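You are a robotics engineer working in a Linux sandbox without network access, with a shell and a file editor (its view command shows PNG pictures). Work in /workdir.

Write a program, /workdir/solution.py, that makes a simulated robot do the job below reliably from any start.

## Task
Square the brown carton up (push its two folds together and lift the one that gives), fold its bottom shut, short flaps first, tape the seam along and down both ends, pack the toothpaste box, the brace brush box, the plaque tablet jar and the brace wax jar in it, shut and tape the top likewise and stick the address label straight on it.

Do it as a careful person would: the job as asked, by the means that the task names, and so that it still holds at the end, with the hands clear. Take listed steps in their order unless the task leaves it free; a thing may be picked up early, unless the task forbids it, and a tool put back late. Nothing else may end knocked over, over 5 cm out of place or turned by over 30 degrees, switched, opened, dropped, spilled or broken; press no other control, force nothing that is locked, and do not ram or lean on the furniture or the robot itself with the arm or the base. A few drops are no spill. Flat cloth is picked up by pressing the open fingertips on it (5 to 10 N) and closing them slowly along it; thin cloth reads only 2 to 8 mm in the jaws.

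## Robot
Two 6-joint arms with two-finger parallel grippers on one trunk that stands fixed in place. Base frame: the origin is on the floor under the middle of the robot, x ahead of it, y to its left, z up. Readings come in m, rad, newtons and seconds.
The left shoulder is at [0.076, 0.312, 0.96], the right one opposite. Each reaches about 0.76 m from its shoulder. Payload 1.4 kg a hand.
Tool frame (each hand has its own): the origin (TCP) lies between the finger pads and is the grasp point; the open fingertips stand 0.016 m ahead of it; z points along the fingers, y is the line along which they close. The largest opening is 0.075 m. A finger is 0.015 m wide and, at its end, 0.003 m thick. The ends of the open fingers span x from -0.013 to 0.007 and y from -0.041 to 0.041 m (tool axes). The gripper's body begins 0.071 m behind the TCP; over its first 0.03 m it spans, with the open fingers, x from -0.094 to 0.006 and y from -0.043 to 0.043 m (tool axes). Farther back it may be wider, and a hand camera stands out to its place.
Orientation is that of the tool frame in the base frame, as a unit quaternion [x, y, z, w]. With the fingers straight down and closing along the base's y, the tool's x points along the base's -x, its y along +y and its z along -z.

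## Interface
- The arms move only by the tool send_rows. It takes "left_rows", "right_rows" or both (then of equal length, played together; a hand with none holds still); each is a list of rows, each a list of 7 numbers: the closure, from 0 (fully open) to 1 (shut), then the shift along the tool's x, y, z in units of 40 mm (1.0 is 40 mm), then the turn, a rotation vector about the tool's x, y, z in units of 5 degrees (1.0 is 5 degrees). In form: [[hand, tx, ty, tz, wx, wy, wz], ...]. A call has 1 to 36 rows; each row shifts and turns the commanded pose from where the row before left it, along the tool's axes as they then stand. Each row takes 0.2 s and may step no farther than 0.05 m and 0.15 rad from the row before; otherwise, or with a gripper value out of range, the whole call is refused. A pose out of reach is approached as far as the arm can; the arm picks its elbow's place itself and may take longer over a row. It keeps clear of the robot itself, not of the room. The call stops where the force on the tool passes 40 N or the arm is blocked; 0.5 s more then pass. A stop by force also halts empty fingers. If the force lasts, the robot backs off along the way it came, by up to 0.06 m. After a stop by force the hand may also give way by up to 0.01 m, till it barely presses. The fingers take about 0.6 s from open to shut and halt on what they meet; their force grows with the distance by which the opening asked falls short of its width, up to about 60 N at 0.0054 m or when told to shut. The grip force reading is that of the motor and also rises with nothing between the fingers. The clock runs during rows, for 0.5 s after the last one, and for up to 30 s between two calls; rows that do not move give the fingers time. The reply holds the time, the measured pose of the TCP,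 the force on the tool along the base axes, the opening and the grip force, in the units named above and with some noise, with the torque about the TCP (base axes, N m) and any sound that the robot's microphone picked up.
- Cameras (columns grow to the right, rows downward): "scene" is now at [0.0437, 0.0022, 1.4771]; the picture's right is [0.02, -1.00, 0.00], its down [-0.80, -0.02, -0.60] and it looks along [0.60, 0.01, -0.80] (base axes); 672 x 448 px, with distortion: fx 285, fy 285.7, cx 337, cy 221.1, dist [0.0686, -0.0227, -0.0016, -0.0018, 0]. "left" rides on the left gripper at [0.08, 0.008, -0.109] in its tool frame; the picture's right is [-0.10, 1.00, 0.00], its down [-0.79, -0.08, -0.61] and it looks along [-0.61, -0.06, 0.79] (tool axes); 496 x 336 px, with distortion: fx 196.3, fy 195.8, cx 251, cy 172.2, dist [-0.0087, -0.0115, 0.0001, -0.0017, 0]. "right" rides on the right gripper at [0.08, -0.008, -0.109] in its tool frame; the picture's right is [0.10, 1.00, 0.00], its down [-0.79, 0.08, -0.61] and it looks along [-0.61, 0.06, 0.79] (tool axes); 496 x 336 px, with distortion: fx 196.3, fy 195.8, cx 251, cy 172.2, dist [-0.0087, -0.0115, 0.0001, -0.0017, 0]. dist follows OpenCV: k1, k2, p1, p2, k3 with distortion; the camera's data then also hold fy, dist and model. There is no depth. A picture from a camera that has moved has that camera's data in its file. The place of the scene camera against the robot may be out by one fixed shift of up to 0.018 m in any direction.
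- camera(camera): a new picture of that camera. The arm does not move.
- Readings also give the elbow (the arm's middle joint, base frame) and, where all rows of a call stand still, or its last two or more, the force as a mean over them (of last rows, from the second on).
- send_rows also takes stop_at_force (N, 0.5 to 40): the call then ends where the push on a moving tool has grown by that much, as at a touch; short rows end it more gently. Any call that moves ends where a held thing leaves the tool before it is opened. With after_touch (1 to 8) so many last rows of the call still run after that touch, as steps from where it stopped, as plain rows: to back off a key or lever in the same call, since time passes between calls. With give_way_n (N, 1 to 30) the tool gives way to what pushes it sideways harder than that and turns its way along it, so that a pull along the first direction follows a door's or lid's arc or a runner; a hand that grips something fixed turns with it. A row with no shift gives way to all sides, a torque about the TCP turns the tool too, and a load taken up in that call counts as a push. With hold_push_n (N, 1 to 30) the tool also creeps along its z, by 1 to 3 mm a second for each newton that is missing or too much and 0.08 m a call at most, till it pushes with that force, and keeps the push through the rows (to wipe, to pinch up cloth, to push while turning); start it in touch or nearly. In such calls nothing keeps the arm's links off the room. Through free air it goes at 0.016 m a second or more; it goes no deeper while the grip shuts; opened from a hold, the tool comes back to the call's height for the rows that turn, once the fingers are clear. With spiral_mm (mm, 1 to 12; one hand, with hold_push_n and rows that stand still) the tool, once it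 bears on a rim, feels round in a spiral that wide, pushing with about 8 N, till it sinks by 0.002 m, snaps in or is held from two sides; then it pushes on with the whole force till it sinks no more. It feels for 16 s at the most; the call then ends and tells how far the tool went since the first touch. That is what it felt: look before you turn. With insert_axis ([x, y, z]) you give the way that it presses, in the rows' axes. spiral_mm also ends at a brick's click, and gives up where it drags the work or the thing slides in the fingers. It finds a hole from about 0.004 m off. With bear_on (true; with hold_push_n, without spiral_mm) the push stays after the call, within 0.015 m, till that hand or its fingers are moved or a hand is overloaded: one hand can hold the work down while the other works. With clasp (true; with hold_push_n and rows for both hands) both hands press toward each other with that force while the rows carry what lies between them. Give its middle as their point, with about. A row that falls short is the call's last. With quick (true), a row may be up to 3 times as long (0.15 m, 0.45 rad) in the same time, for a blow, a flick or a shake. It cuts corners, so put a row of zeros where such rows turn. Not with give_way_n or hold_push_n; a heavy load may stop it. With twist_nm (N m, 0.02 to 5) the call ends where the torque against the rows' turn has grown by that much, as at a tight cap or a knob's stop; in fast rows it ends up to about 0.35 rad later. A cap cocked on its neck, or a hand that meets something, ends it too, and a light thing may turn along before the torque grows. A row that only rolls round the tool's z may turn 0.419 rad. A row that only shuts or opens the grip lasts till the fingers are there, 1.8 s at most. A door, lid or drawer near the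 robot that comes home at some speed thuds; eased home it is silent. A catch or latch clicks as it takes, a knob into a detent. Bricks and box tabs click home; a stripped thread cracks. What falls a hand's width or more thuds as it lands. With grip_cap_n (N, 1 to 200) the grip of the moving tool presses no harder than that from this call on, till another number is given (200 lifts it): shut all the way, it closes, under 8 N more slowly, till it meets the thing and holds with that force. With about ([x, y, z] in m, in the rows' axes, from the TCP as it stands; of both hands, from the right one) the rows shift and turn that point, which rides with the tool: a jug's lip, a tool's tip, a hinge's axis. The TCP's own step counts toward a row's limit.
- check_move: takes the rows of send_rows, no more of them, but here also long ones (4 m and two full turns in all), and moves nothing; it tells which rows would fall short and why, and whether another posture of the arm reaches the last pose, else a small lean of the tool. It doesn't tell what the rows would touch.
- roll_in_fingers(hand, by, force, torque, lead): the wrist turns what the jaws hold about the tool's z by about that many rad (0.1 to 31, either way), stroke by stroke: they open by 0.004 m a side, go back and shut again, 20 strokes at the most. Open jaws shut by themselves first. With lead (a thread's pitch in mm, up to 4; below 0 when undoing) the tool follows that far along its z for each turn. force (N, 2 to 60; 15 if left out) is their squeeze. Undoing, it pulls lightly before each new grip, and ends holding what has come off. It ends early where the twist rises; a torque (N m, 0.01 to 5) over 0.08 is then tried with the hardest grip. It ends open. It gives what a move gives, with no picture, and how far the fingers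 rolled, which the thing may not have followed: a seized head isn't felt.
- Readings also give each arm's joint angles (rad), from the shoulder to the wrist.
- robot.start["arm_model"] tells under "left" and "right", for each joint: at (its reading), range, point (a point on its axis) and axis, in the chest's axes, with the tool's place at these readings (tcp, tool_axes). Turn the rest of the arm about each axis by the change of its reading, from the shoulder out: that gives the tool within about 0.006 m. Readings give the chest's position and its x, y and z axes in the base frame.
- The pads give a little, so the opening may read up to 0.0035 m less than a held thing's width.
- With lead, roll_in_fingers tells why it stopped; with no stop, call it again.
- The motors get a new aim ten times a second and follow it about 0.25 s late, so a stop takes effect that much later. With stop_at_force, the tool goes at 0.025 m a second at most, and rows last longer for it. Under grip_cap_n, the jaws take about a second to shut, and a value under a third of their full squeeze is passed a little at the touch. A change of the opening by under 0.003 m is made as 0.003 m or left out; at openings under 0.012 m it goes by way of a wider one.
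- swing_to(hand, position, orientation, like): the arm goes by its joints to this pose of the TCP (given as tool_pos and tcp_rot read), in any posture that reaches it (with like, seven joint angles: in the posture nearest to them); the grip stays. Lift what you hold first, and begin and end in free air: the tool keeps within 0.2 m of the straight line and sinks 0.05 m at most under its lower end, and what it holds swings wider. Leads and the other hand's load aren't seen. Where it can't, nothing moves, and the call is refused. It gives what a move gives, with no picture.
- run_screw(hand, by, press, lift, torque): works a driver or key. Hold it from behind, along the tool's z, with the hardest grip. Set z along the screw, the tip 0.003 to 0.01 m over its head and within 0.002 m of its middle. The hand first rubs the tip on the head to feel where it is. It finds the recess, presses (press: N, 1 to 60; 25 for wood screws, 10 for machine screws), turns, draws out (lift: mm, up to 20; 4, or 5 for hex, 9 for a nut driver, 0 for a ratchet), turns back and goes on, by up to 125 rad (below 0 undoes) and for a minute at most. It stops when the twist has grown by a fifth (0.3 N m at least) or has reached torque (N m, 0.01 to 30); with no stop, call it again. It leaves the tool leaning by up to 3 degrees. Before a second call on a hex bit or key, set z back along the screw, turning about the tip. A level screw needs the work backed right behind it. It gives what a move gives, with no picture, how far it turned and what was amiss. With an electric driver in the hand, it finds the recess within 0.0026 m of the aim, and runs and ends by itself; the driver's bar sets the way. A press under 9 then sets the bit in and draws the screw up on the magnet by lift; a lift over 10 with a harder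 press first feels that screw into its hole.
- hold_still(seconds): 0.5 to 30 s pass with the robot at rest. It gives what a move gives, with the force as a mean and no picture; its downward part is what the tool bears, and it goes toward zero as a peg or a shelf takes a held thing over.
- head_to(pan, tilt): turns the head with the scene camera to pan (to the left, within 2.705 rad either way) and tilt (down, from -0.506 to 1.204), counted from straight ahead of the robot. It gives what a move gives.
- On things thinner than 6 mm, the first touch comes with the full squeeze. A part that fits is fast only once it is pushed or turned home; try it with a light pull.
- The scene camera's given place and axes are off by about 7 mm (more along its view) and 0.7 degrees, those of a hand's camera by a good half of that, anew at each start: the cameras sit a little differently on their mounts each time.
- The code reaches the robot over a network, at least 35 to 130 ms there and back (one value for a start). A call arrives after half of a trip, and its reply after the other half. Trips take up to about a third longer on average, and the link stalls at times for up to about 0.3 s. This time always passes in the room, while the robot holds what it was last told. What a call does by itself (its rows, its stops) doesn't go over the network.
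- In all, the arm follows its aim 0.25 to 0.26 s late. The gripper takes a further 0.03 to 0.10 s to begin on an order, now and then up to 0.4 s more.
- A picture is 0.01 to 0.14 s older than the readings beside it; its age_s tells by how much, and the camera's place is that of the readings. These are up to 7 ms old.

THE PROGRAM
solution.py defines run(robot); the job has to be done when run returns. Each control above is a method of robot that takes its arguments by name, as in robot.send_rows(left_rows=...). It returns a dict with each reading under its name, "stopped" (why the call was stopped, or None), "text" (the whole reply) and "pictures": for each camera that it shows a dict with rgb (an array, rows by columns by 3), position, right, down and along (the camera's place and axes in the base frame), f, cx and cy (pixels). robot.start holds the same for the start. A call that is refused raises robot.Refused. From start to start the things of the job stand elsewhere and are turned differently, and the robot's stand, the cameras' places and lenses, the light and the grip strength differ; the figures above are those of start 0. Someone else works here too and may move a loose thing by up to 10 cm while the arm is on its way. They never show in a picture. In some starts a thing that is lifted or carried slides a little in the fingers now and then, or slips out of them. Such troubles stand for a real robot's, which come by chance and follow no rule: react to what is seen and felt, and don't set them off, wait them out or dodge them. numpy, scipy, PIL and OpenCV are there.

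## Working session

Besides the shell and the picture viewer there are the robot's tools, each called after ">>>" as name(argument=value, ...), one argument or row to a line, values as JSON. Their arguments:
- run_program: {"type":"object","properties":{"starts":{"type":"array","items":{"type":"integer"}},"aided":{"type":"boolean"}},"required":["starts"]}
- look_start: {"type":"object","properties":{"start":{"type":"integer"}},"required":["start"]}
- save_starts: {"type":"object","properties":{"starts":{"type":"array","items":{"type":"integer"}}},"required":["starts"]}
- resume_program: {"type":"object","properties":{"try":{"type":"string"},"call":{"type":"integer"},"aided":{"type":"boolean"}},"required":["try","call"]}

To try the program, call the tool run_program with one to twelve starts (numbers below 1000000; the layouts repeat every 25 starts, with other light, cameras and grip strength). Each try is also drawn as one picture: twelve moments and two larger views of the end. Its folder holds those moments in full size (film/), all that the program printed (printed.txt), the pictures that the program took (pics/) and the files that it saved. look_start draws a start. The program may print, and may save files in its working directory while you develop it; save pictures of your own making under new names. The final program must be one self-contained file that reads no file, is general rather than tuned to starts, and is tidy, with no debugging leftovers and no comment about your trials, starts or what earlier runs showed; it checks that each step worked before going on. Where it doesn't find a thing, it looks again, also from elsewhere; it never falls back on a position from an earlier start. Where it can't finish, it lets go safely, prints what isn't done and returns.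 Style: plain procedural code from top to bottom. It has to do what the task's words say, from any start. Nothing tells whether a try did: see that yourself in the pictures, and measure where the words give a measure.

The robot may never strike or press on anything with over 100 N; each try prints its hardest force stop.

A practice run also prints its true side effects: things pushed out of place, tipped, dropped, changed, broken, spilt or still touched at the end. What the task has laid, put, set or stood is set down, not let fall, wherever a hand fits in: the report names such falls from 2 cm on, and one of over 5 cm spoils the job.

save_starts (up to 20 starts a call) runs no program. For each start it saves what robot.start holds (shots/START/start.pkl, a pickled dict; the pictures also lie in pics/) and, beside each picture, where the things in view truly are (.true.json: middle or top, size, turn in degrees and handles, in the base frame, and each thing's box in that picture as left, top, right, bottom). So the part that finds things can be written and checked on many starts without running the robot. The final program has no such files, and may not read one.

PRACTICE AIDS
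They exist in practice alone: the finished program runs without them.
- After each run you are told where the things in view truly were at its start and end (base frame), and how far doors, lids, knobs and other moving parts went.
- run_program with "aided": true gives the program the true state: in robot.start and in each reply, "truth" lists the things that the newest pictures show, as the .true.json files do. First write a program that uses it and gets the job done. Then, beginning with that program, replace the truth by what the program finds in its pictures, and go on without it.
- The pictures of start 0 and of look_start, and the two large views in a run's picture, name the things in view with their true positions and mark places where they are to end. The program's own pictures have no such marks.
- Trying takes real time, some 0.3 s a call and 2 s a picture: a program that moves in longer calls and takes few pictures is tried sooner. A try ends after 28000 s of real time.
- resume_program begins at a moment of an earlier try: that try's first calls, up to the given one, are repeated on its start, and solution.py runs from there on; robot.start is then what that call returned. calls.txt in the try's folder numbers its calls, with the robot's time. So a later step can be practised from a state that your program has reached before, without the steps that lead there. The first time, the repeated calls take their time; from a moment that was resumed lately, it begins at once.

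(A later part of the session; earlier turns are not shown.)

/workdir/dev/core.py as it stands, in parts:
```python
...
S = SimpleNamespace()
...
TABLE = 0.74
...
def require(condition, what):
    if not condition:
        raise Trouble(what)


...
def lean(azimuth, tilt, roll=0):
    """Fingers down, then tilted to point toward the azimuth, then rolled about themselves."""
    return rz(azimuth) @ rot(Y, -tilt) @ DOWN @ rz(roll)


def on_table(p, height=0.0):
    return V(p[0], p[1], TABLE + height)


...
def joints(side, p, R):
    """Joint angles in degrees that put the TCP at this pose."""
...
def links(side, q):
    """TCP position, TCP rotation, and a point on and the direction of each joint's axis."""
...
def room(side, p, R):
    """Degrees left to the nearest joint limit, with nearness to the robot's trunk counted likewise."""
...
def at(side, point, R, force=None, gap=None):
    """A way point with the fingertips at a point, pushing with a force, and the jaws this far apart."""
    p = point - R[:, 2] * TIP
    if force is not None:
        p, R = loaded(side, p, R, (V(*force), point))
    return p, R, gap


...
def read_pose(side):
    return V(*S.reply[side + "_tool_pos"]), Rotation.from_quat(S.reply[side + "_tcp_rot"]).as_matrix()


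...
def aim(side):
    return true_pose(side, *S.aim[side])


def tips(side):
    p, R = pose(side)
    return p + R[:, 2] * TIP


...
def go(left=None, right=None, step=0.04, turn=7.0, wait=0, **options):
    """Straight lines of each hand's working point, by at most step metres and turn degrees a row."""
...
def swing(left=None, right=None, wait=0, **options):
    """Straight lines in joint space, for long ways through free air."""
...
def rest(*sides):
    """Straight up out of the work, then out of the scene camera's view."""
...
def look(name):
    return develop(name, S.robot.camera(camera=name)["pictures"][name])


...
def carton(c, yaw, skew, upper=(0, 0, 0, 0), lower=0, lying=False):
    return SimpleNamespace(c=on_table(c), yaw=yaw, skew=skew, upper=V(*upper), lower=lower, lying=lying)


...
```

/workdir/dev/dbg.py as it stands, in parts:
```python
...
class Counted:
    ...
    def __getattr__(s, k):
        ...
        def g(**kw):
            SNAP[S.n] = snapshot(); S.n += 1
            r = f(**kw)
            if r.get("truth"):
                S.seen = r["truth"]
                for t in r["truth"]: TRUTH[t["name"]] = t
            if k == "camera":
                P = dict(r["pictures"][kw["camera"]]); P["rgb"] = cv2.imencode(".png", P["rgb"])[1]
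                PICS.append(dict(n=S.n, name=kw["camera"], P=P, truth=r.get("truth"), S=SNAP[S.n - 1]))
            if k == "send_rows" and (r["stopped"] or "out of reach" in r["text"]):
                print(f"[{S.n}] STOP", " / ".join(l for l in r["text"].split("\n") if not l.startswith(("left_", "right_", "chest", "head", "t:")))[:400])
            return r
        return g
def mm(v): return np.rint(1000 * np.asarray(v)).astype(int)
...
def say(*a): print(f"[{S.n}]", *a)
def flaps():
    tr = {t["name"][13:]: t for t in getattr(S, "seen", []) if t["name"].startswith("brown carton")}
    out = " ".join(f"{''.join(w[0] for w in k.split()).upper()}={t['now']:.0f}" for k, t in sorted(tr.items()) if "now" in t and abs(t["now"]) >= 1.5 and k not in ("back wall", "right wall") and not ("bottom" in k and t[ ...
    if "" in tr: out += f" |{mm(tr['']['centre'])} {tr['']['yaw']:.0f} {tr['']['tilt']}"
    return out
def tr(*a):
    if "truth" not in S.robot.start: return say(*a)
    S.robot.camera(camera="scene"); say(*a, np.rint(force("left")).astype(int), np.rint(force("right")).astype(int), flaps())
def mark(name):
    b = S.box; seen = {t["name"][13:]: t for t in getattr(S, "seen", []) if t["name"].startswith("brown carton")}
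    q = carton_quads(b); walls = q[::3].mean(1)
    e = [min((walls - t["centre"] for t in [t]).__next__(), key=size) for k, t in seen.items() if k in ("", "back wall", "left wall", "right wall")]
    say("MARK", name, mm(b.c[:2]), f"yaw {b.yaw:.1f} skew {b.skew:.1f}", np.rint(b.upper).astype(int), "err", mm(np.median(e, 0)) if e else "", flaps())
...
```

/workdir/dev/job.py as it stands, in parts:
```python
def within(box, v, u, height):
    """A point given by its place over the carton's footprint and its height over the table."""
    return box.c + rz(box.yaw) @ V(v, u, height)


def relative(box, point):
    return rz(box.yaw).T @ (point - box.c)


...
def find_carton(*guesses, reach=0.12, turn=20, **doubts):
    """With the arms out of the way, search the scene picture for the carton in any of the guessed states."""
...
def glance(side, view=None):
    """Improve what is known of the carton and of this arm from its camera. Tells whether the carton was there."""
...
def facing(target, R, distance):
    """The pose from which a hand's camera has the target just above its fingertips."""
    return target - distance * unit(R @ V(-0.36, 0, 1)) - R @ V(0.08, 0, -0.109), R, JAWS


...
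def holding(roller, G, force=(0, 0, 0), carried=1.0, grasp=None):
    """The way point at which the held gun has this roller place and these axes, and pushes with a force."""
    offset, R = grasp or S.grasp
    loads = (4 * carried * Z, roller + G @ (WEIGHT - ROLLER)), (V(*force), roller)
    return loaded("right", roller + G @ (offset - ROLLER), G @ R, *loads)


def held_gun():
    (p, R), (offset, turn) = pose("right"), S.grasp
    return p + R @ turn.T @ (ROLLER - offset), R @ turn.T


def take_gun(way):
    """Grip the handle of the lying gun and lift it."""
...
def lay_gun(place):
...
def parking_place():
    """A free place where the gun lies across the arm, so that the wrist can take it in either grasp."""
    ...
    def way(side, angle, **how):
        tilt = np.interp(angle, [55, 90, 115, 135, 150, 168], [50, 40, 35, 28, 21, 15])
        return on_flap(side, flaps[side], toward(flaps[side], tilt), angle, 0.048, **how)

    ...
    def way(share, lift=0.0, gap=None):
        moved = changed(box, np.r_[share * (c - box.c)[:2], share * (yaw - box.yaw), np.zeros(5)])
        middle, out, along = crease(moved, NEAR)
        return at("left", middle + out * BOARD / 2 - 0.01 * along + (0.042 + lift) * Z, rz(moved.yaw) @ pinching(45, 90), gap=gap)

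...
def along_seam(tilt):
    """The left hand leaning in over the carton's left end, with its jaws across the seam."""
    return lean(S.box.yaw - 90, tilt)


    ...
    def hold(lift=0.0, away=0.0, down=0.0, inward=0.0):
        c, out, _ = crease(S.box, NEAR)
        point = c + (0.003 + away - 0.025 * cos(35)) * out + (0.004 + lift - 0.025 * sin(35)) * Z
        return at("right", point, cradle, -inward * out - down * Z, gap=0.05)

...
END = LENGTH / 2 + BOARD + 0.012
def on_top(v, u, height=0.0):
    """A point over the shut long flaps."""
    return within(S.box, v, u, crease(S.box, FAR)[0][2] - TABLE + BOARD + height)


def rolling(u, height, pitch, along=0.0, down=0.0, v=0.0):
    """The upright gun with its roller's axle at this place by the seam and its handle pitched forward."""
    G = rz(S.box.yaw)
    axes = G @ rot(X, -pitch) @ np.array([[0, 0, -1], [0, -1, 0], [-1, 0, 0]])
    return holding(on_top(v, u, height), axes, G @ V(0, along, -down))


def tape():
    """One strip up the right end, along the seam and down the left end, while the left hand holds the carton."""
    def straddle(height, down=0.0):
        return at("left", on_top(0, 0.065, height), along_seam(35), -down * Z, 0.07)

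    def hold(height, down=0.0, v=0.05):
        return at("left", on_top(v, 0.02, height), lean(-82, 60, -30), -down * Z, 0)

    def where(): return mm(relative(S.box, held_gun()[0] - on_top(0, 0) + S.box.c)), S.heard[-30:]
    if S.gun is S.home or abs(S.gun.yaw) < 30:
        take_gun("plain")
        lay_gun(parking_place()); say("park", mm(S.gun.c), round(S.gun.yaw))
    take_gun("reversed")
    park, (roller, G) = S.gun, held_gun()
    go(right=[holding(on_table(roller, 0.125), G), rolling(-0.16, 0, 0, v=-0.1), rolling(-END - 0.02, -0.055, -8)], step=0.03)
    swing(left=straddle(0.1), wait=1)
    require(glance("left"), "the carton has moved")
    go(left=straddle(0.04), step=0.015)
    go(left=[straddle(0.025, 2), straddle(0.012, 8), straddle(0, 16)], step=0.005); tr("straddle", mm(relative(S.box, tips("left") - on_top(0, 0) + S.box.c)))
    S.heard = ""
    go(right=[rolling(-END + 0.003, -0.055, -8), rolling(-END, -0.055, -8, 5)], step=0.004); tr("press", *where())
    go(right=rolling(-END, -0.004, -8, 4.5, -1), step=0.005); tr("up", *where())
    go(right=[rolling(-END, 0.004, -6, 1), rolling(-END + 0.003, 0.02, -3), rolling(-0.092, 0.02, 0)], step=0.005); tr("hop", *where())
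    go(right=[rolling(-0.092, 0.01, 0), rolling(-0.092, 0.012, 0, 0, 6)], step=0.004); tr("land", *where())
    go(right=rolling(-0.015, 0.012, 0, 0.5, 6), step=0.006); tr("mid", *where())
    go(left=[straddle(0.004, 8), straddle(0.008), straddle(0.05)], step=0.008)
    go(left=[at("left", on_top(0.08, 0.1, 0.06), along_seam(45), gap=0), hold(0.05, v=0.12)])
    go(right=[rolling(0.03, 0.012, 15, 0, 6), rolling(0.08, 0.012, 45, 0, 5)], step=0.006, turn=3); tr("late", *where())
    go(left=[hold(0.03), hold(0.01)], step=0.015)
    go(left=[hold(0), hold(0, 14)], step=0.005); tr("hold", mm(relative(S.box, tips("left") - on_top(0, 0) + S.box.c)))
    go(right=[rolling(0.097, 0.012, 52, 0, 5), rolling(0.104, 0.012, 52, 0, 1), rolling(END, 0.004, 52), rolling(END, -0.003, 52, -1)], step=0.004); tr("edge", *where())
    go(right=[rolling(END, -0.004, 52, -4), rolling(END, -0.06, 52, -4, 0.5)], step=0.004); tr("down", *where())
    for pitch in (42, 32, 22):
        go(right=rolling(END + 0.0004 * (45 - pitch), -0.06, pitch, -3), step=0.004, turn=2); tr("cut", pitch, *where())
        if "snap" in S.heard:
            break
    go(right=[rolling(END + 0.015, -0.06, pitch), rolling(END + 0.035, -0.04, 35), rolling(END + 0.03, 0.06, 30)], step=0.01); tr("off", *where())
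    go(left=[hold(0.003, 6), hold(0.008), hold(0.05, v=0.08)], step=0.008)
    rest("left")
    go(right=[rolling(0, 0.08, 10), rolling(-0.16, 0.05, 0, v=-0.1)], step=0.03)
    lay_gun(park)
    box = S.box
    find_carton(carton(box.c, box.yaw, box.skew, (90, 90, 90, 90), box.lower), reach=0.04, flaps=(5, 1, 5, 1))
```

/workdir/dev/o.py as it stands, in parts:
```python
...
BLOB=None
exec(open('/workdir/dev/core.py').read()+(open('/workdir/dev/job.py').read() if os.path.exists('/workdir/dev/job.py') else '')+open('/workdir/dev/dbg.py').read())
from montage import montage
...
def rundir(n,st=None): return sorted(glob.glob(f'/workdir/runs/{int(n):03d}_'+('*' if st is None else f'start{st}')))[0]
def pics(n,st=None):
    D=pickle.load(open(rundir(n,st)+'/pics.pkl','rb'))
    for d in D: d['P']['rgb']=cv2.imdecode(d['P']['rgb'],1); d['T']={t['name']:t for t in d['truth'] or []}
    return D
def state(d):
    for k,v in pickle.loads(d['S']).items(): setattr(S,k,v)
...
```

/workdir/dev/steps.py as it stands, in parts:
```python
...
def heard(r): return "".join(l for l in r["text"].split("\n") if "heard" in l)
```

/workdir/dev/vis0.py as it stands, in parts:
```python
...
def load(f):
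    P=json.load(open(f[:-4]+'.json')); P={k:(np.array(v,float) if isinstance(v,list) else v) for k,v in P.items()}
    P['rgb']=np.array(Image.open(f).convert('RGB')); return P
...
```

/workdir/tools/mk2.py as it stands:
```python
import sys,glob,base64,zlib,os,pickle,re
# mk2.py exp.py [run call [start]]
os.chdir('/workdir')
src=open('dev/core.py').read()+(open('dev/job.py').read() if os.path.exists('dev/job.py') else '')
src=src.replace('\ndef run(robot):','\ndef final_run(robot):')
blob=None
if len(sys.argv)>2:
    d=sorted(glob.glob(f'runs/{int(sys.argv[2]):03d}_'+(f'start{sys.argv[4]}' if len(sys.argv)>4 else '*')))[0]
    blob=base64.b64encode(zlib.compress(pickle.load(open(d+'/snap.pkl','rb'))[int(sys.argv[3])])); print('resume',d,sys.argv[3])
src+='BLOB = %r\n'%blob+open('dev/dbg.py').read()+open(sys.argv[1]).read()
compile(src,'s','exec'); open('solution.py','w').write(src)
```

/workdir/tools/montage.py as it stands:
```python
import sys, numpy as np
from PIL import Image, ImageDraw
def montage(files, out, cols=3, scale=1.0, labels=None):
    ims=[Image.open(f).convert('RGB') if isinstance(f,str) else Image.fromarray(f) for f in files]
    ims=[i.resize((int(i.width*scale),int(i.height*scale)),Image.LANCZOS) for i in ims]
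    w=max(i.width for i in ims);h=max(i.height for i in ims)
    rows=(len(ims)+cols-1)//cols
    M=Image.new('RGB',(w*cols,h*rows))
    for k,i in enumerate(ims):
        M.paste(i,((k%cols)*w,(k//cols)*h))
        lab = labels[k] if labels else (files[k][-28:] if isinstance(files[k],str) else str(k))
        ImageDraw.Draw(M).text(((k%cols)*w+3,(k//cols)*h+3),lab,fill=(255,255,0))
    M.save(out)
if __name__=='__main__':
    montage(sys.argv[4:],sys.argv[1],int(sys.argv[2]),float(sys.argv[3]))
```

View /workdir/start0/pics/000_scene.png

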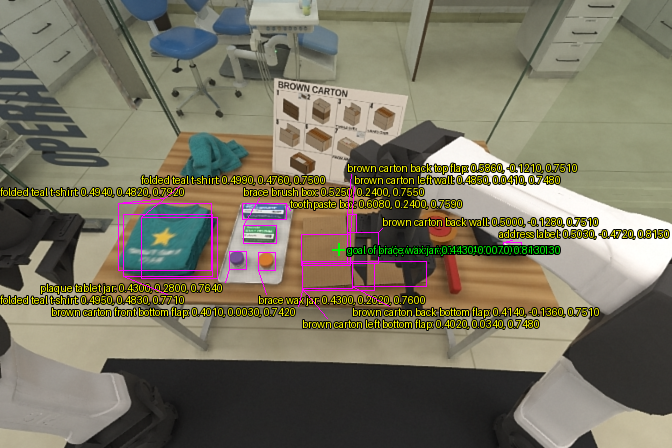

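```bash
cd /workdir
python3 - <<'E'
import re
s=open('dev/job.py').read()
a=s.index('    S.heard = ""\n    go(right=[rolling(-END + 0.003')
b=s.index('    go(left=[hold(0.003, 6), hold(0.008)')
new='''    S.heard = ""
    go(right=[rolling(-END + 0.003, -0.055, -8), rolling(-END, -0.055, -8, 5)], step=0.004); tr("press", *where())
    go(right=[rolling(-END, -0.02, -8, 4.5, -0.5), rolling(-END, -0.011, -8, 3)], step=0.004); tr("up", *where())
    go(right=[rolling(-END - 0.003, -0.011, -8), rolling(-END - 0.003, 0.006, -5), rolling(-END + 0.006, 0.02, -3), rolling(-0.096, 0.02, 0)], step=0.005); tr("hop", *where())
    go(right=[rolling(-0.096, 0.008, 0), rolling(-0.096, 0.01, 0, 0, 6)], step=0.004); tr("land", *where())
    go(right=rolling(-0.015, 0.01, 0, 0.5, 6), step=0.006); tr("mid", *where())
    go(left=[straddle(0.004, 8), straddle(0.008), straddle(0.05)], step=0.008)
    go(left=[at("left", on_top(0.08, 0.1, 0.06), along_seam(45), gap=0), hold(0.05, v=0.12)])
    go(right=[rolling(0.03, 0.01, 15, 0, 6), rolling(0.08, 0.01, 45, 0, 5)], step=0.006, turn=3); tr("late", *where())
    go(left=[hold(0.03), hold(0.01)], step=0.015)
    go(left=[hold(0), hold(0, 14)], step=0.005); tr("hold", mm(relative(S.box, tips("left") - on_top(0, 0) + S.box.c)))
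    go(right=rolling(0.098, 0.01, 52, 0.3, 5), step=0.004); tr("end", *where())
    top = (held_gun()[0] - on_top(0, 0))[2] - 0.012
    go(right=[rolling(0.1, top + 0.014, 52), rolling(END + 0.008, top + 0.008, 52), rolling(END + 0.008, top - 0.009, 52)], step=0.004); tr("edge", *where())
    go(right=[rolling(END, top - 0.009, 52, -1), rolling(END, top - 0.009, 52, -3)], step=0.004); tr("wall", *where())
    go(right=[rolling(END, -0.022, 52, -4, 0.5), rolling(END, -0.06, 52, -4, 0.5)], step=0.004); tr("down", *where())
    for pitch in (42, 32, 22):
        go(right=rolling(END + 0.0004 * (45 - pitch), -0.06, pitch, -3), step=0.004, turn=2); tr("cut", pitch, *where())
        if "snap" in S.heard:
            break
    go(right=[rolling(END + 0.015, -0.06, pitch), rolling(END + 0.035, -0.04, 35), rolling(END + 0.03, 0.06, 30)], step=0.01); tr("off", *where())
'''
s=s[:a]+new+s[b:]
s=s.replace('''    def where(): return mm(relative(S.box, held_gun()[0] - on_top(0, 0) + S.box.c)), S.heard[-30:]''','''    def where(): h, S.heard = S.heard.replace("heard: ", " "), "snap" * ("snap" in S.heard); return mm(relative(S.box, held_gun()[0] - on_top(0, 0) + S.box.c)), h''')
open('dev/job.py','w').write(s)
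E
cat >> dev/dbg.py <<'E'
def show_tape():
    b = S.box; h = on_top(0, 0)[2] - TABLE
    swing(left=facing(within(b, 0, 0.1, h - 0.01), lean(b.yaw - 90 - 25, 40, -30), 0.2), wait=1); look("left"); rest()
    swing(right=facing(within(b, 0, -0.1, h - 0.01), lean(b.yaw + 90 - 40, 20, 60), 0.2), wait=1); look("right"); rest()
E
cat > dev/e1.py <<'E'
def main():
    tape(); mark("taped"); show_tape()
E
cat > tmp/t.py <<'E'
exec(open('dev/o.py').read())
D=pics(71); state(D[-1]); b=S.box; h = on_top(0, 0)[2] - TABLE
print(b)
for az in (-25,-10,-40):
  for t in (10,25,40):
    for r in (-60,-30,0,30): print('L',az,t,r,round(room('left',*facing(within(b, 0, 0.1, h - 0.01), lean(b.yaw - 90 +az, t, r), 0.2)[:2])),end=' | ')
    print()
for az in (-60,-40,-20,0):
  for t in (0,10,25,40):
    for r in (-60,-30,0,30,60): print('R',az,t,r,round(room('right',*facing(within(b, 0, -0.1, h - 0.01), lean(b.yaw + 90 +az, t, r), 0.2)[:2])),end=' | ')
    print()
E
python3 tmp/t.py
```

```text
namespace(c=array([ 0.456, -0.002,  0.74 ]), yaw=np.float64(53.54866759719641), skew=np.float64(91.31520344323519), upper=array([49.299, 91.203, 53.683, 89.773]), lower=0, lying=False)
L -25 10 -60 16 | L -25 10 -30 15 | L -25 10 0 15 | L -25 10 30 18 | 
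L -25 25 -60 37 | L -25 25 -30 36 | L -25 25 0 37 | L -25 25 30 39 | 
L -25 40 -60 58 | L -25 40 -30 57 | L -25 40 0 57 | L -25 40 30 55 | 
L -10 10 -60 19 | L -10 10 -30 16 | L -10 10 0 16 | L -10 10 30 18 | 
L -10 25 -60 42 | L -10 25 -30 40 | L -10 25 0 40 | L -10 25 30 41 | 
L -10 40 -60 52 | L -10 40 -30 56 | L -10 40 0 56 | L -10 40 30 53 | 
L -40 10 -60 13 | L -40 10 -30 12 | L -40 10 0 14 | L -40 10 30 17 | 
L -40 25 -60 31 | L -40 25 -30 31 | L -40 25 0 32 | L -40 25 30 35 | 
L -40 40 -60 47 | L -40 40 -30 47 | L -40 40 0 49 | L -40 40 30 48 | 
R -60 0 -60 -15 | R -60 0 -30 -14 | R -60 0 0 -13 | R -60 0 30 -12 | R -60 0 60 -12 | 
R -60 10 -60 -11 | R -60 10 -30 -10 | R -60 10 0 -10 | R -60 10 30 -10 | R -60 10 60 -10 | 
R -60 25 -60 2 | R -60 25 -30 5 | R -60 25 0 -10 | R -60 25 30 -10 | R -60 25 60 -10 | 
R -60 40 -60 -2 | R -60 40 -30 27 | R -60 40 0 19 | R -60 40 30 -5 | R -60 40 60 -10 | 
R -40 0 -60 -16 | R -40 0 -30 -15 | R -40 0 0 -13 | R -40 0 30 -12 | R -40 0 60 -12 | 
R -40 10 -60 -16 | R -40 10 -30 -13 | R -40 10 0 -12 | R -40 10 30 -11 | R -40 10 60 -10 | 
R -40 25 -60 -23 | R -40 25 -30 -13 | R -40 25 0 -11 | R -40 25 30 -10 | R -40 25 60 -10 | 
R -40 40 -60 -31 | R -40 40 -30 -13 | R -40 40 0 -12 | R -40 40 30 -11 | R -40 40 60 -10 | 
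R -20 0 -60 -33 | R -20 0 -30 -16 | R -20 0 0 -14 | R -20 0 30 -13 | R -20 0 60 -12 | 
R -20 10 -60 -38 | R -20 10 -30 -17 | R -20 10 0 -16 | R -20 10 30 -14 | R -20 10 60 -13 | 
R -20 25 -60 -47 | R -20 25 -30 -20 | R -20 25 0 -19 | R -20 25 30 -17 | R -20 25 60 -16 | 
R -20 40 -60 -58 | R -20 40 -30 -27 | R -20 40 0 -25 | R -20 40 30 -23 | R -20 40 60 -22 | 
R 0 0 -60 -56 | R 0 0 -30 -22 | R 0 0 0 -15 | R 0 0 30 -14 | R 0 0 60 -13 | 
R 0 10 -60 -60 | R 0 10 -30 -27 | R 0 10 0 -19 | R 0 10 30 -17 | R 0 10 60 -16 | 
R 0 25 -60 -55 | R 0 25 -30 -36 | R 0 25 0 -26 | R 0 25 30 -24 | R 0 25 60 -23 | 
R 0 40 -60 -46 | R 0 40 -30 -46 | R 0 40 0 -34 | R 0 40 30 -33 | R 0 40 60 -31 | 
```

```bash
cd /workdir; python3 - <<'E'
s=open('dev/dbg.py').read()
s=s.replace("lean(b.yaw + 90 - 40, 20, 60), 0.2)","lean(b.yaw + 90 - 60, 40, -30), 0.2)")
open('dev/dbg.py','w').write(s)
E
cat > dev/e1.py <<'E'
def main():
    tape(); mark("taped"); show_tape()
E
python3 tools/mk2.py dev/e1.py 71 170
```

```text
resume runs/071_start1 170
```

>>> resume_program(
  try="runs/071_start1",
  call=170,
  aided=true,
)

```text
start 1: the program ran to its end; ended at 465 s after 68 calls; force stops 0; side effects: none; picture: runs/072_start1/film.png
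truly, at the start (base frame, m): brown carton middle [0.454, 0.01, 0.742], turned -90.0 degrees; toothpaste box middle [0.559, 0.249, 0.759], turned -91.0 degrees; brown carton inside top [0.409, 0.01, 0.813], turned -90.0 degrees; brace brush box middle [0.476, 0.251, 0.755], turned -91.0 degrees; plaque tablet jar middle [0.382, 0.292, 0.764], turned -91.0 degrees; brace wax jar middle [0.381, 0.214, 0.76], turned -91.0 degrees; address label middle [0.452, -0.475, 0.815], turned -99.0 degrees; folded teal t-shirt middle [0.444, 0.482, 0.792], turned -90.0 degrees; folded teal t-shirt middle [0.445, 0.483, 0.771], turned -89.0 degrees; label feeder middle [0.483, -0.479, 0.777], turned -99.0 degrees; folded teal t-shirt middle [0.449, 0.476, 0.75], turned -91.0 degrees; red tape gun middle [0.463, -0.299, 0.769], turned 2.0 degrees; brown carton back bottom flap middle [0.368, -0.13, 0.751], turned to 0.0 degrees (shut 90.0, open 0.0); white goods tray middle [0.461, 0.251, 0.745], turned -91.0 degrees; brown carton back wall middle [0.454, -0.13, 0.751], turned to 178.0 degrees (shut 90.0, open 0.0)
truly, at the end (base frame, m): brown carton middle [0.41, -0.066, 0.861], turned -36.0 degrees; toothpaste box middle [0.559, 0.249, 0.759], turned -91.0 degrees; brown carton inside top [0.453, -0.007, 0.906], turned -36.0 degrees; brace brush box middle [0.476, 0.251, 0.755], turned -91.0 degrees; plaque tablet jar middle [0.382, 0.292, 0.764], turned -91.0 degrees; brace wax jar middle [0.381, 0.214, 0.76], turned -91.0 degrees; address label middle [0.452, -0.475, 0.815], turned -99.0 degrees; folded teal t-shirt middle [0.444, 0.482, 0.792], turned -90.0 degrees; red tape gun middle [0.344, -0.345, 0.769], turned 61.0 degrees; folded teal t-shirt middle [0.445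, 0.483, 0.771], turned -89.0 degrees; folded teal t-shirt middle [0.449, 0.476, 0.75], turned -91.0 degrees; label feeder middle [0.483, -0.479, 0.777], turned -99.0 degrees; white goods tray middle [0.461, 0.251, 0.745], turned -91.0 degrees; brown carton left wall middle [0.373, 0.051, 0.861], turned to 87.2 degrees (shut 90.0, open 0.0)
truly, parts that move: brown carton back bottom flap turns from 90 (shut) to 0 (open) degrees: 0 at the start, -2.1 to 90.4 on the way, 90.3 at the end; brown carton back wall turns from 90 (shut) to 0 (open) degrees: 178 at the start, 92.2 to 178 on the way, 92.8 at the end; brown carton left bottom flap turns from 90 (shut) to 0 (open) degrees: 0 at the start, 0 to 165.2 on the way, 92 at the end; brown carton left wall turns from 90 (shut) to 0 (open) degrees: 77.9 at the start, 77.9 to 87.8 on the way, 87.2 at the end; brown carton right bottom flap turns from 90 (shut) to 0 (open) degrees: -0 at the start, -0 to 166.7 on the way, 90.8 at the end; brown carton front bottom flap turns from 90 (shut) to 0 (open) degrees: 0.1 at the start, -3.6 to 90.4 on the way, 90.3 at the end; brown carton left top flap turns from 90 (shut) to 0 (open) degrees: 0.7 at the start, 0.7 to 0.7 on the way, 0.7 at the end; brown carton right wall turns from 90 (shut) to 0 (open) degrees: 77.9 at the start, 77.9 to 87.8 on the way, 87.2 at the end
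[180] park [ 325 -415  740] 62
[188]   sight left 33/0.54/70 [ 1 -1 -2] [ 0.2  0.  -0. ] [-1  1]
[191] straddle [-5 69 -3] [-1  0 17] [ 0  0 -4] BBF=90 FBF=90 LBF=92 LW=87 RBF=91 |[410 -66 861] -36 90
[193] press [  -2 -114  -54]  rip [-1  0 16] [ 2 -4 -6] BBF=90 FBF=90 LBF=92 LW=87 RBF=91 |[410 -66 861] -36 90
[195] up [  -3 -116  -14]  rip, rip [-1  1 16] [ 2 -2 -6] BBF=90 FBF=90 LBF=92 LW=87 RBF=91 |[410 -66 861] -36 90
[197] hop [ -2 -94  17]  [ 0  2 15] [ 1  1 -3] BBF=90 FBF=90 LBF=92 LW=87 RBF=91 |[410 -66 861] -36 90
[199] land [ -4 -95   8]  rip [ 0  1 16] [-1  0  1] BBF=90 FBF=90 LBF=92 LW=87 RBF=91 |[410 -66 861] -36 90
[201] mid [ -3 -15   9]  rip, rip [ 0  1 16] [1 0 2] BBF=90 FBF=90 LBF=92 LW=87 RBF=91 |[410 -66 861] -36 90
[206] late [-5 80  9]  rip rip, rip, rip, rip rip [ 0  0 -1] [ 0 -1  1] BBF=90 FBF=90 LBF=92 LW=87 RBF=91 |[410 -66 861] -36 90
[209] hold [49 22 -3] [-2  0 15] [0 1 0] BBF=90 FBF=90 LBF=92 LW=87 RBF=91 |[410 -66 861] -36 90
[211] end [-4 98  8]  rip [ 0 -1 14] [ 0 -2  0] BBF=90 FBF=90 LBF=92 LW=87 RBF=91 |[410 -66 861] -36 90
[213] edge [ -1 124  -9]  [ 0  0 15] [ 0  1 -4] BBF=90 FBF=90 LBF=92 LW=87 RBF=91 |[410 -66 861] -36 90
[215] wall [ -5 112 -11]  rip [ 0  0 14] [-2  2 -4] BBF=90 FBF=90 LBF=92 LW=87 RBF=91 |[410 -66 861] -36 90
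[217] down [ -5 112 -57]  [ 0  1 13] [-3  2 -3] BBF=90 FBF=90 LBF=92 LW=87 RBF=91 |[410 -66 861] -36 90
[219] cut 42 [ -3 112 -59]  [ 0  1 15] [-3  0 -3] BBF=90 FBF=90 LBF=92 LW=87 RBF=91 |[410 -66 861] -36 90
[221] cut 32 [ -2 115 -56]  snap [ 0  0 14] [-2  2 -4] BBF=90 FBF=90 LBF=92 LW=87 RBF=91 |[410 -66 861] -36 90
[223] off [-45 132  21] snap [-1 -1 13] [-1 -3 -9] BBF=90 FBF=90 LBF=92 LW=87 RBF=91 |[410 -66 861] -36 90
[232]   scene ['-2/40', '-9/33', '-21/18', '-8/34', '-6/37'] 0.47
[232] MARK taped [455  -3] yaw 54.1 skew 91.6 [85 90 83 90] err [1 6 0] LW=87 |[410 -66 861] -36 90
```

```bash
cd /workdir; cat tools/last.py; cat > tmp/t.py <<'E'
exec(open('dev/o.py').read())
D=pics(72)
L=[d for d in D if d['name']!='scene'][-2:]
ims=[cv2.resize(d['P']['rgb'],None,fx=1.6,fy=1.6,interpolation=cv2.INTER_CUBIC) for d in L]
sc=[d for d in D if d['name']=='scene']
for n in (213,217,221,223):
    d=[d for d in sc if d['n']==n][0]; ims.append(cv2.resize(d['P']['rgb'][130:400,160:560],(794,538),interpolation=cv2.INTER_CUBIC))
from PIL import Image
rows=[np.hstack([cv2.resize(i,(794,538)) for i in ims[k:k+2]]) for k in (0,2,4)]
Image.fromarray(np.vstack(rows)).save('tmp/m.png')
E
python3 tmp/t.py
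```

```text
import sys,glob,os
sys.path.insert(0,'/workdir/tools')
from montage import montage
import argparse
ap=argparse.ArgumentParser();ap.add_argument('-r',default=None);ap.add_argument('-c',type=int,default=3);ap.add_argument('-s',type=float,default=1.0)
ap.add_argument('-k',default='');ap.add_argument('-a',type=int,default=0);ap.add_argument('-b',type=int,default=999);ap.add_argument('--crop',default=None);ap.add_argument('--film',action='store_true');ap.add_argument('-o',default='/workdir/tmp/m.png')
ap.add_argument('-i',default=None)
a=ap.parse_args()
runs=sorted(glob.glob('/workdir/runs/*'),key=lambda p:int(os.path.basename(p).split('_')[0]))
run=runs[-1] if a.r is None else [r for r in runs if int(os.path.basename(r).split('_')[0])==int(a.r)][0]
fs=sorted(glob.glob(run+('/film/*' if a.film else '/pics/*')+a.k+'*.png'),key=lambda p:int(os.path.basename(p).split('_')[0]))
if not a.film: fs=[f for f in fs if not os.path.basename(f).startswith('000')]
fs=fs[a.a:a.b]
if a.i: fs=[fs[int(i)] for i in a.i.split(',')]
from PIL import Image;import numpy as np
ims=[]
for f in fs:
    im=Image.open(f).convert('RGB')
    if a.crop and ('scene' in f or a.film or a.k): im=im.crop(tuple(map(int,a.crop.split(','))))
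    ims.append(np.array(im))
montage(ims,a.o,a.c,a.s,[os.path.basename(f)[:-4] for f in fs]);print(run,len(fs))
```

View /workdir/tmp/m.png

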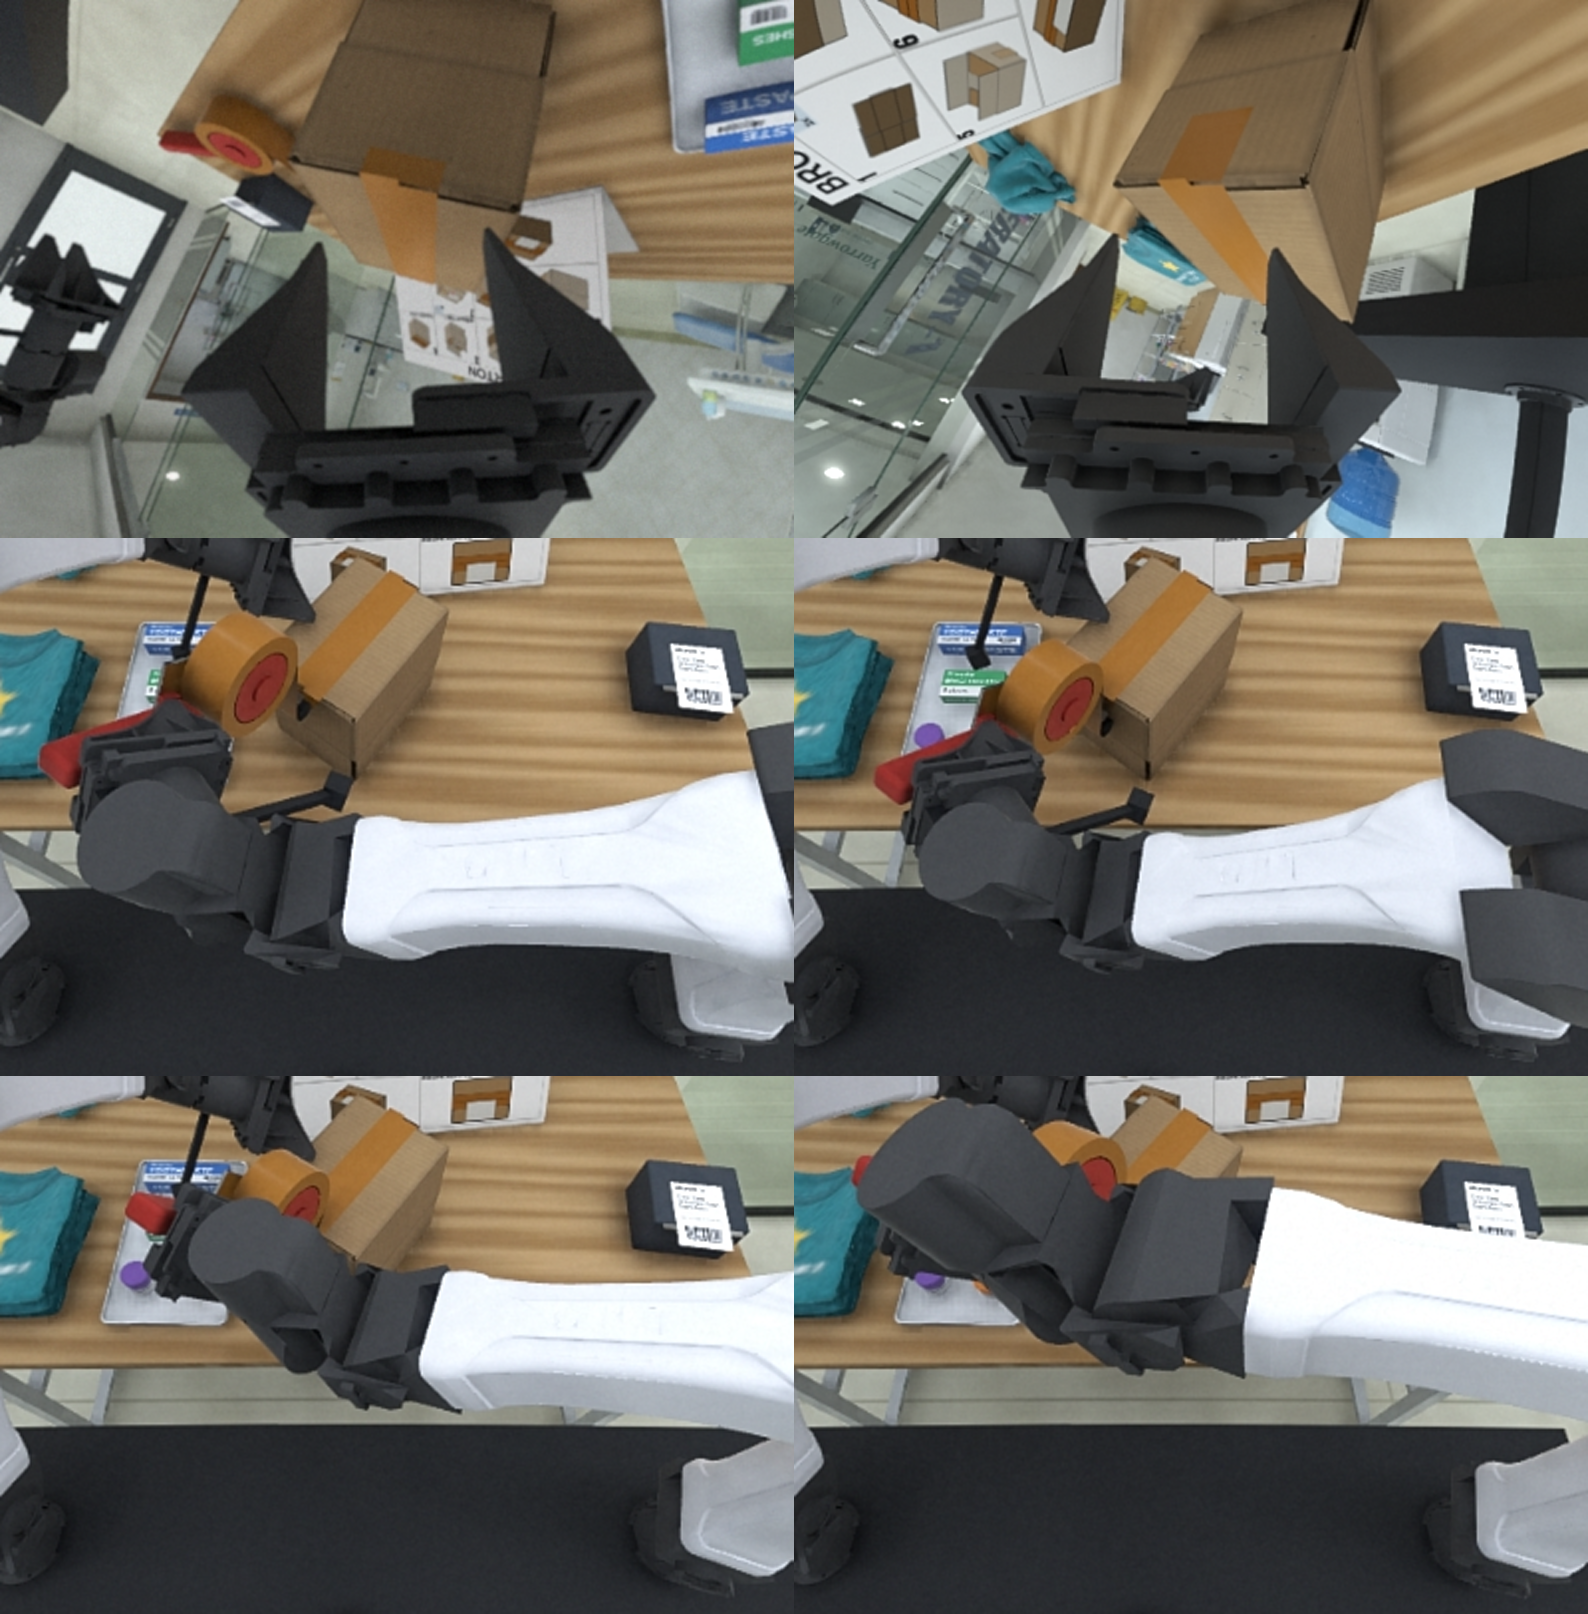

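```bash
cd /workdir; cat dev/balls.py; cat > tmp/t.py <<'E'
exec(open('dev/o.py').read())
snap=pickle.load(open(rundir(72)+'/snap.pkl','rb'))
for n in (211,215,217,221,223):
    for k,v in pickle.loads(snap[n]).items(): setattr(S,k,v)
    p,R=S.aim['right']; q=joints('right',p,R); P=links('right',q)[2]
    qq=np.degrees(S.reply['right_joint angles'])
    print(n,np.round(q),np.round(qq),mm(P[3]),mm(P[4]),round(room('right',*aim('right'))), mm(read_pose('right')[0]-p))
print(S.reply['text'])
E
python3 tmp/t.py
```

```text
"""offline sphere model; exec after o.py"""
def hand_balls(w):
    b=[(x,s*(w/2+y),z,r) for s in (1,-1) for x,y,z,r in ((-0.002,0.002,0.011,0.006),(-0.007,0.004,-0.006,0.012),(-0.016,0.006,-0.03,0.02),(-0.012,0.01,-0.055,0.018),(-0.042,0.01,-0.053,0.02),(-0.072,0.012,-0.066,0.018))]
    b+=[(x,y,-0.08,0.02) for x in (-0.076,-0.044,-0.012) for y in (-0.028,0.028)]
    b+=[(-0.044,0,z,0.033) for z in (-0.105,-0.135,-0.165,-0.19)]+[(0.09,0,-0.118,0.022),(0.015,0,-0.125,0.012),(0.045,0,-0.125,0.012)]
    return np.array(b)
def placed(b,p,R): return np.c_[p+b[:,:3]@R.T,b[:,3]]
def arm_balls(side,p,R,w=0):
    j2,j3,j4,wr=links(side,joints(side,p,R))[2][1:5]
    L=[np.r_[a+(b-a)*f,r] for a,b,n,r in ((j2,j3,6,0.05),(j3,j4,6,0.045),(j4,wr,2,0.045)) for f in np.linspace(0,1,n)]
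    return np.vstack([placed(hand_balls(w or 0),p,R),L])
GUNB=np.array([(x,-0.018,0,0.015) for x in np.arange(-0.143,-0.02,0.02)]+[(0.03+0.027*np.cos(a),0.012+0.027*np.sin(a),0,0.03) for a in np.arange(6)*np.pi/3]+[(0.141,-0.05,z,0.015) for z in (-0.016,0.012)]+[(0.11,-0.035,z,0.02) for z in (-0.012,0.008)]+[(0.08,-0.02,z,0.022) for z in (-0.01,0.008)])-V(0.141,-0.05,0,0)
def apart(A,B): return (np.linalg.norm(A[:,None,:3]-B[None,:,:3],axis=2)-A[:,None,3]-B[None,:,3]).min()
POLE=np.array([(0,0,z,0.04) for z in np.arange(0.9,1.45,0.04)])
def from_box(A,box,h,half=(0.0735,0.1035)):
    q=(A[:,:3]-box.c-h/2*Z)@rz(box.yaw); return (np.linalg.norm(np.maximum(abs(q)-V(*half,h/2),0),axis=1)-A[:,3]).min()
211 [ 81.   9. 111. -16. 132. -38.] [ 81.   8.   0. 112. -16. 134. -40.] [ 110   -1 1149] [ 122   70 1131] 46 [ 2 -8  3]
215 [ 82.  11. 112. -21. 140. -44.] [ 83.  12.   0. 113. -20. 136. -40.] [ 104    5 1138] [ 115   77 1123] 38 [-16  12 -23]
217 [ 81.  16. 118. -31. 141. -45.] [ 83.  16.   0. 119. -31. 137. -40.] [ 106    6 1088] [ 117   78 1071] 37 [-19  15 -15]
221 [ 71.   4. 117. -18. 124. -27.] [ 72.   4.   0. 118. -16. 121. -23.] [ 151  -37 1151] [ 175   32 1135] 54 [-19  10 -28]
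223 [ 74.   3.  89.  10. 122. -21.] [ 75.   4.   0.  93.  20. 121. -20.] [ 135  -32 1278] [ 155   38 1263] 56 [-14 -12 -82]
t: 419.4
left_tool_pos: [0.4629, 0.0565, 0.9345]
left_tcp_rot: [0.38, 0.763, -0.431, 0.297]
left_contact_force: [-0.8, -0.6, 12.8]
left_wrist_torque: [-0.16, 0.02, 0.02]
left_gripper_width: 0.0
left_grip_force: 42.1
left_joint angles: [0.267, 0.473, 0.0, 1.714, 0.293, 0.613, -0.304]
left_elbow: [0.1951, 0.2629, 1.195]
right_tool_pos: [0.2715, 0.1163, 1.1151]
right_tcp_rot: [-0.52, 0.657, 0.028, 0.545]
right_contact_force: [-1.3, -3.4, -9.2]
right_wrist_torque: [0.02, -0.01, 0.09]
right_gripper_width: 0.0218
right_grip_force: 55.0
right_joint angles: [1.311, 0.077, 0.0, 1.628, 0.354, 2.105, -0.354]
right_elbow: [0.0699, -0.2611, 1.2231]
right joints allow a turn about the tool's z of: [2.443, -1.571]
the left forearm leant on something, up to 8 N
chest position: [-0.0002, -0.0001, 0.9601]
chest axes: [[1.0, 0.0, 0.0002], [0.0, 1.0, 0.0], [-0.0002, 0.0, 1.0]]
head pan, tilt: [-0.002, 1.052]
```

```bash
cd /workdir; python3 - <<'E'
s=open('dev/job.py').read()
a=s.index('def tape():')
new='''def straddle(height, down=0.0):
    """The left hand's open jaws on both long flaps."""
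    return at("left", on_top(0, 0.065, height), along_seam(35), -down * Z, 0.07)


def steady(height, down=0.0, v=0.05):
    """The shut left hand on the far flap, out of the gun's way."""
    return at("left", on_top(v, 0.02, height), lean(-82, 60, -30), -down * Z, 0)


def tape_first_end():
    """Shut the long flaps with the left hand and roll the tape up the right end."""
    roller, G = held_gun()
    go(right=[holding(on_table(roller, 0.125), G), rolling(-0.16, 0, 0, v=-0.1), rolling(-END - 0.02, -0.055, -8)], step=0.03)
    swing(left=straddle(0.1), wait=1)
    require(glance("left"), "the carton has moved")
    go(left=straddle(0.04), step=0.015)
    go(left=[straddle(0.025, 2), straddle(0.012, 8), straddle(0, 16)], step=0.005); tr("straddle", mm(relative(S.box, tips("left") - on_top(0, 0) + S.box.c)))
    S.heard = ""
    go(right=[rolling(-END + 0.003, -0.055, -8), rolling(-END, -0.055, -8, 5)], step=0.004); tr("press", *where())
    go(right=[rolling(-END, -0.02, -8, 4.5, -0.5), rolling(-END, -0.011, -8, 3)], step=0.004); tr("up", *where())
    go(right=[rolling(-END - 0.003, -0.011, -8), rolling(-END - 0.003, 0.006, -5), rolling(-END + 0.006, 0.02, -3), rolling(-0.096, 0.02, 0)],
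       step=0.005)


def tape_seam():
    """Roll along the seam; halfway the tape holds the flaps and the left hand moves aside."""
    go(right=[rolling(-0.096, 0.008, 0), rolling(-0.096, 0.01, 0, 0, 6)], step=0.004); tr("land", *where())
    go(right=rolling(-0.015, 0.01, 0, 0.5, 6), step=0.006); tr("mid", *where())
    go(left=[straddle(0.004, 8), straddle(0.008), straddle(0.05)], step=0.008)
    go(left=[at("left", on_top(0.08, 0.1, 0.06), along_seam(45), gap=0), steady(0.05, v=0.12)])
    go(right=[rolling(0.03, 0.01, 15, 0, 6), rolling(0.08, 0.01, 45, 0, 6)], step=0.006, turn=3); tr("late", *where())
    go(left=[steady(0.03), steady(0.01)], step=0.015)
    go(left=[steady(0), steady(0, 14)], step=0.005); tr("hold", mm(relative(S.box, tips("left") - on_top(0, 0) + S.box.c)))
    go(right=rolling(0.098, 0.01, 52, 0.3, 6), step=0.004); tr("end", *where())


def tape_second_end():
    """Roll down the left end, then pitch the gun back till its blade cuts the tape."""
    top = (held_gun()[0] - on_top(0, 0))[2] - 0.012
    go(right=[rolling(0.1, top + 0.014, 52), rolling(END + 0.006, top + 0.008, 52), rolling(END + 0.006, top - 0.009, 52)], step=0.004); tr("edge", *where())
    go(right=[rolling(END, top - 0.009, 52, -1), rolling(END, top - 0.011, 52, -4)], step=0.004); tr("wall", *where())
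    for z, f in ((-0.022, 4), (-0.03, 5), (-0.038, 6), (-0.046, 6), (-0.054, 6), (-0.062, 6)):
        go(right=rolling(END, z, 52, -f, 0.5), step=0.004); tr("down", f, *where())
    for pitch in (42, 32, 22):
        go(right=rolling(END + 0.0004 * (45 - pitch), -0.06, pitch, -3), step=0.004, turn=2); tr("cut", pitch, *where())
        if "snap" in S.heard:
            break
    go(right=[rolling(END + 0.012, -0.06, pitch), rolling(END + 0.025, -0.06, 40)], step=0.01); tr("off", *where())
    go(left=[steady(0.003, 6), steady(0.008), steady(0.06, v=0.09)], step=0.008)
    rest("left")
    go(right=[rolling(END + 0.03, 0.06, 30), rolling(0, 0.08, 10), rolling(-0.16, 0.05, 0, v=-0.1)], step=0.03)


def tape():
    """One strip up the right end, along the seam and down the left end, while the left hand holds the carton."""
    if S.gun is S.home or abs(S.gun.yaw) < 30:
        take_gun("plain")
        lay_gun(parking_place()); say("park", mm(S.gun.c), round(S.gun.yaw))
    take_gun("reversed")
    tape_first_end()
    tape_seam()
    tape_second_end()
    lay_gun(S.gun)
    box = S.box
    find_carton(carton(box.c, box.yaw, box.skew, (90, 90, 90, 90), box.lower), reach=0.04, flaps=(5, 1, 5, 1))
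'''
s=s[:a]+new
open('dev/job.py','w').write(s)
s=open('dev/dbg.py').read()
s=s.replace('''            if k == "send_rows" and (r["stopped"] or "out of reach" in r["text"]):
                print(f"[{S.n}] STOP", " / ".join(l for l in r["text"].split("\\n") if not l.startswith(("left_", "right_", "chest", "head", "t:")))[:400])''',
'''            if k == "send_rows":
                odd = [l for l in r["text"].split("\\n") if l and not l.startswith(("left_", "right_", "chest", "head", "t:", "left joints", "right joints", "heard: rip", "truth"))]
                if r["stopped"] or odd: print(f"[{S.n}] !!", r["stopped"] or "", " / ".join(odd)[:300])''')
s+='''def where():
    h, S.heard = S.heard.replace("heard: ", " "), "snap" * ("snap" in S.heard)
    return mm(relative(S.box, held_gun()[0] - on_top(0, 0) + S.box.c)), h
'''
open('dev/dbg.py','w').write(s)
E
cat > dev/e1.py <<'E'
def main():
    tape_second_end(); lay_gun(S.gun); show_tape()
E
python3 - <<'E'
import pickle,glob
snap=pickle.load(open('/workdir/runs/072_start1/snap.pkl','rb'))
seen=set()
for n in sorted(snap):
    t=pickle.loads(snap[n])['reply']['text']
    for l in t.split('\n'):
        if not l.startswith(("left_", "right_", "chest", "head", "t:","left joints", "right joints")) and l not in seen: seen.add(l); print(n,l)
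E
python3 tools/mk2.py dev/e1.py 72 211
```

```text
192 heard: rip
194 heard: rip, rip
204 heard: rip, rip, rip, rip
220 heard: snap
222 the left forearm leant on something, up to 8 N
224 the left forearm leant on something, up to 7 N
resume runs/072_start1 211
```

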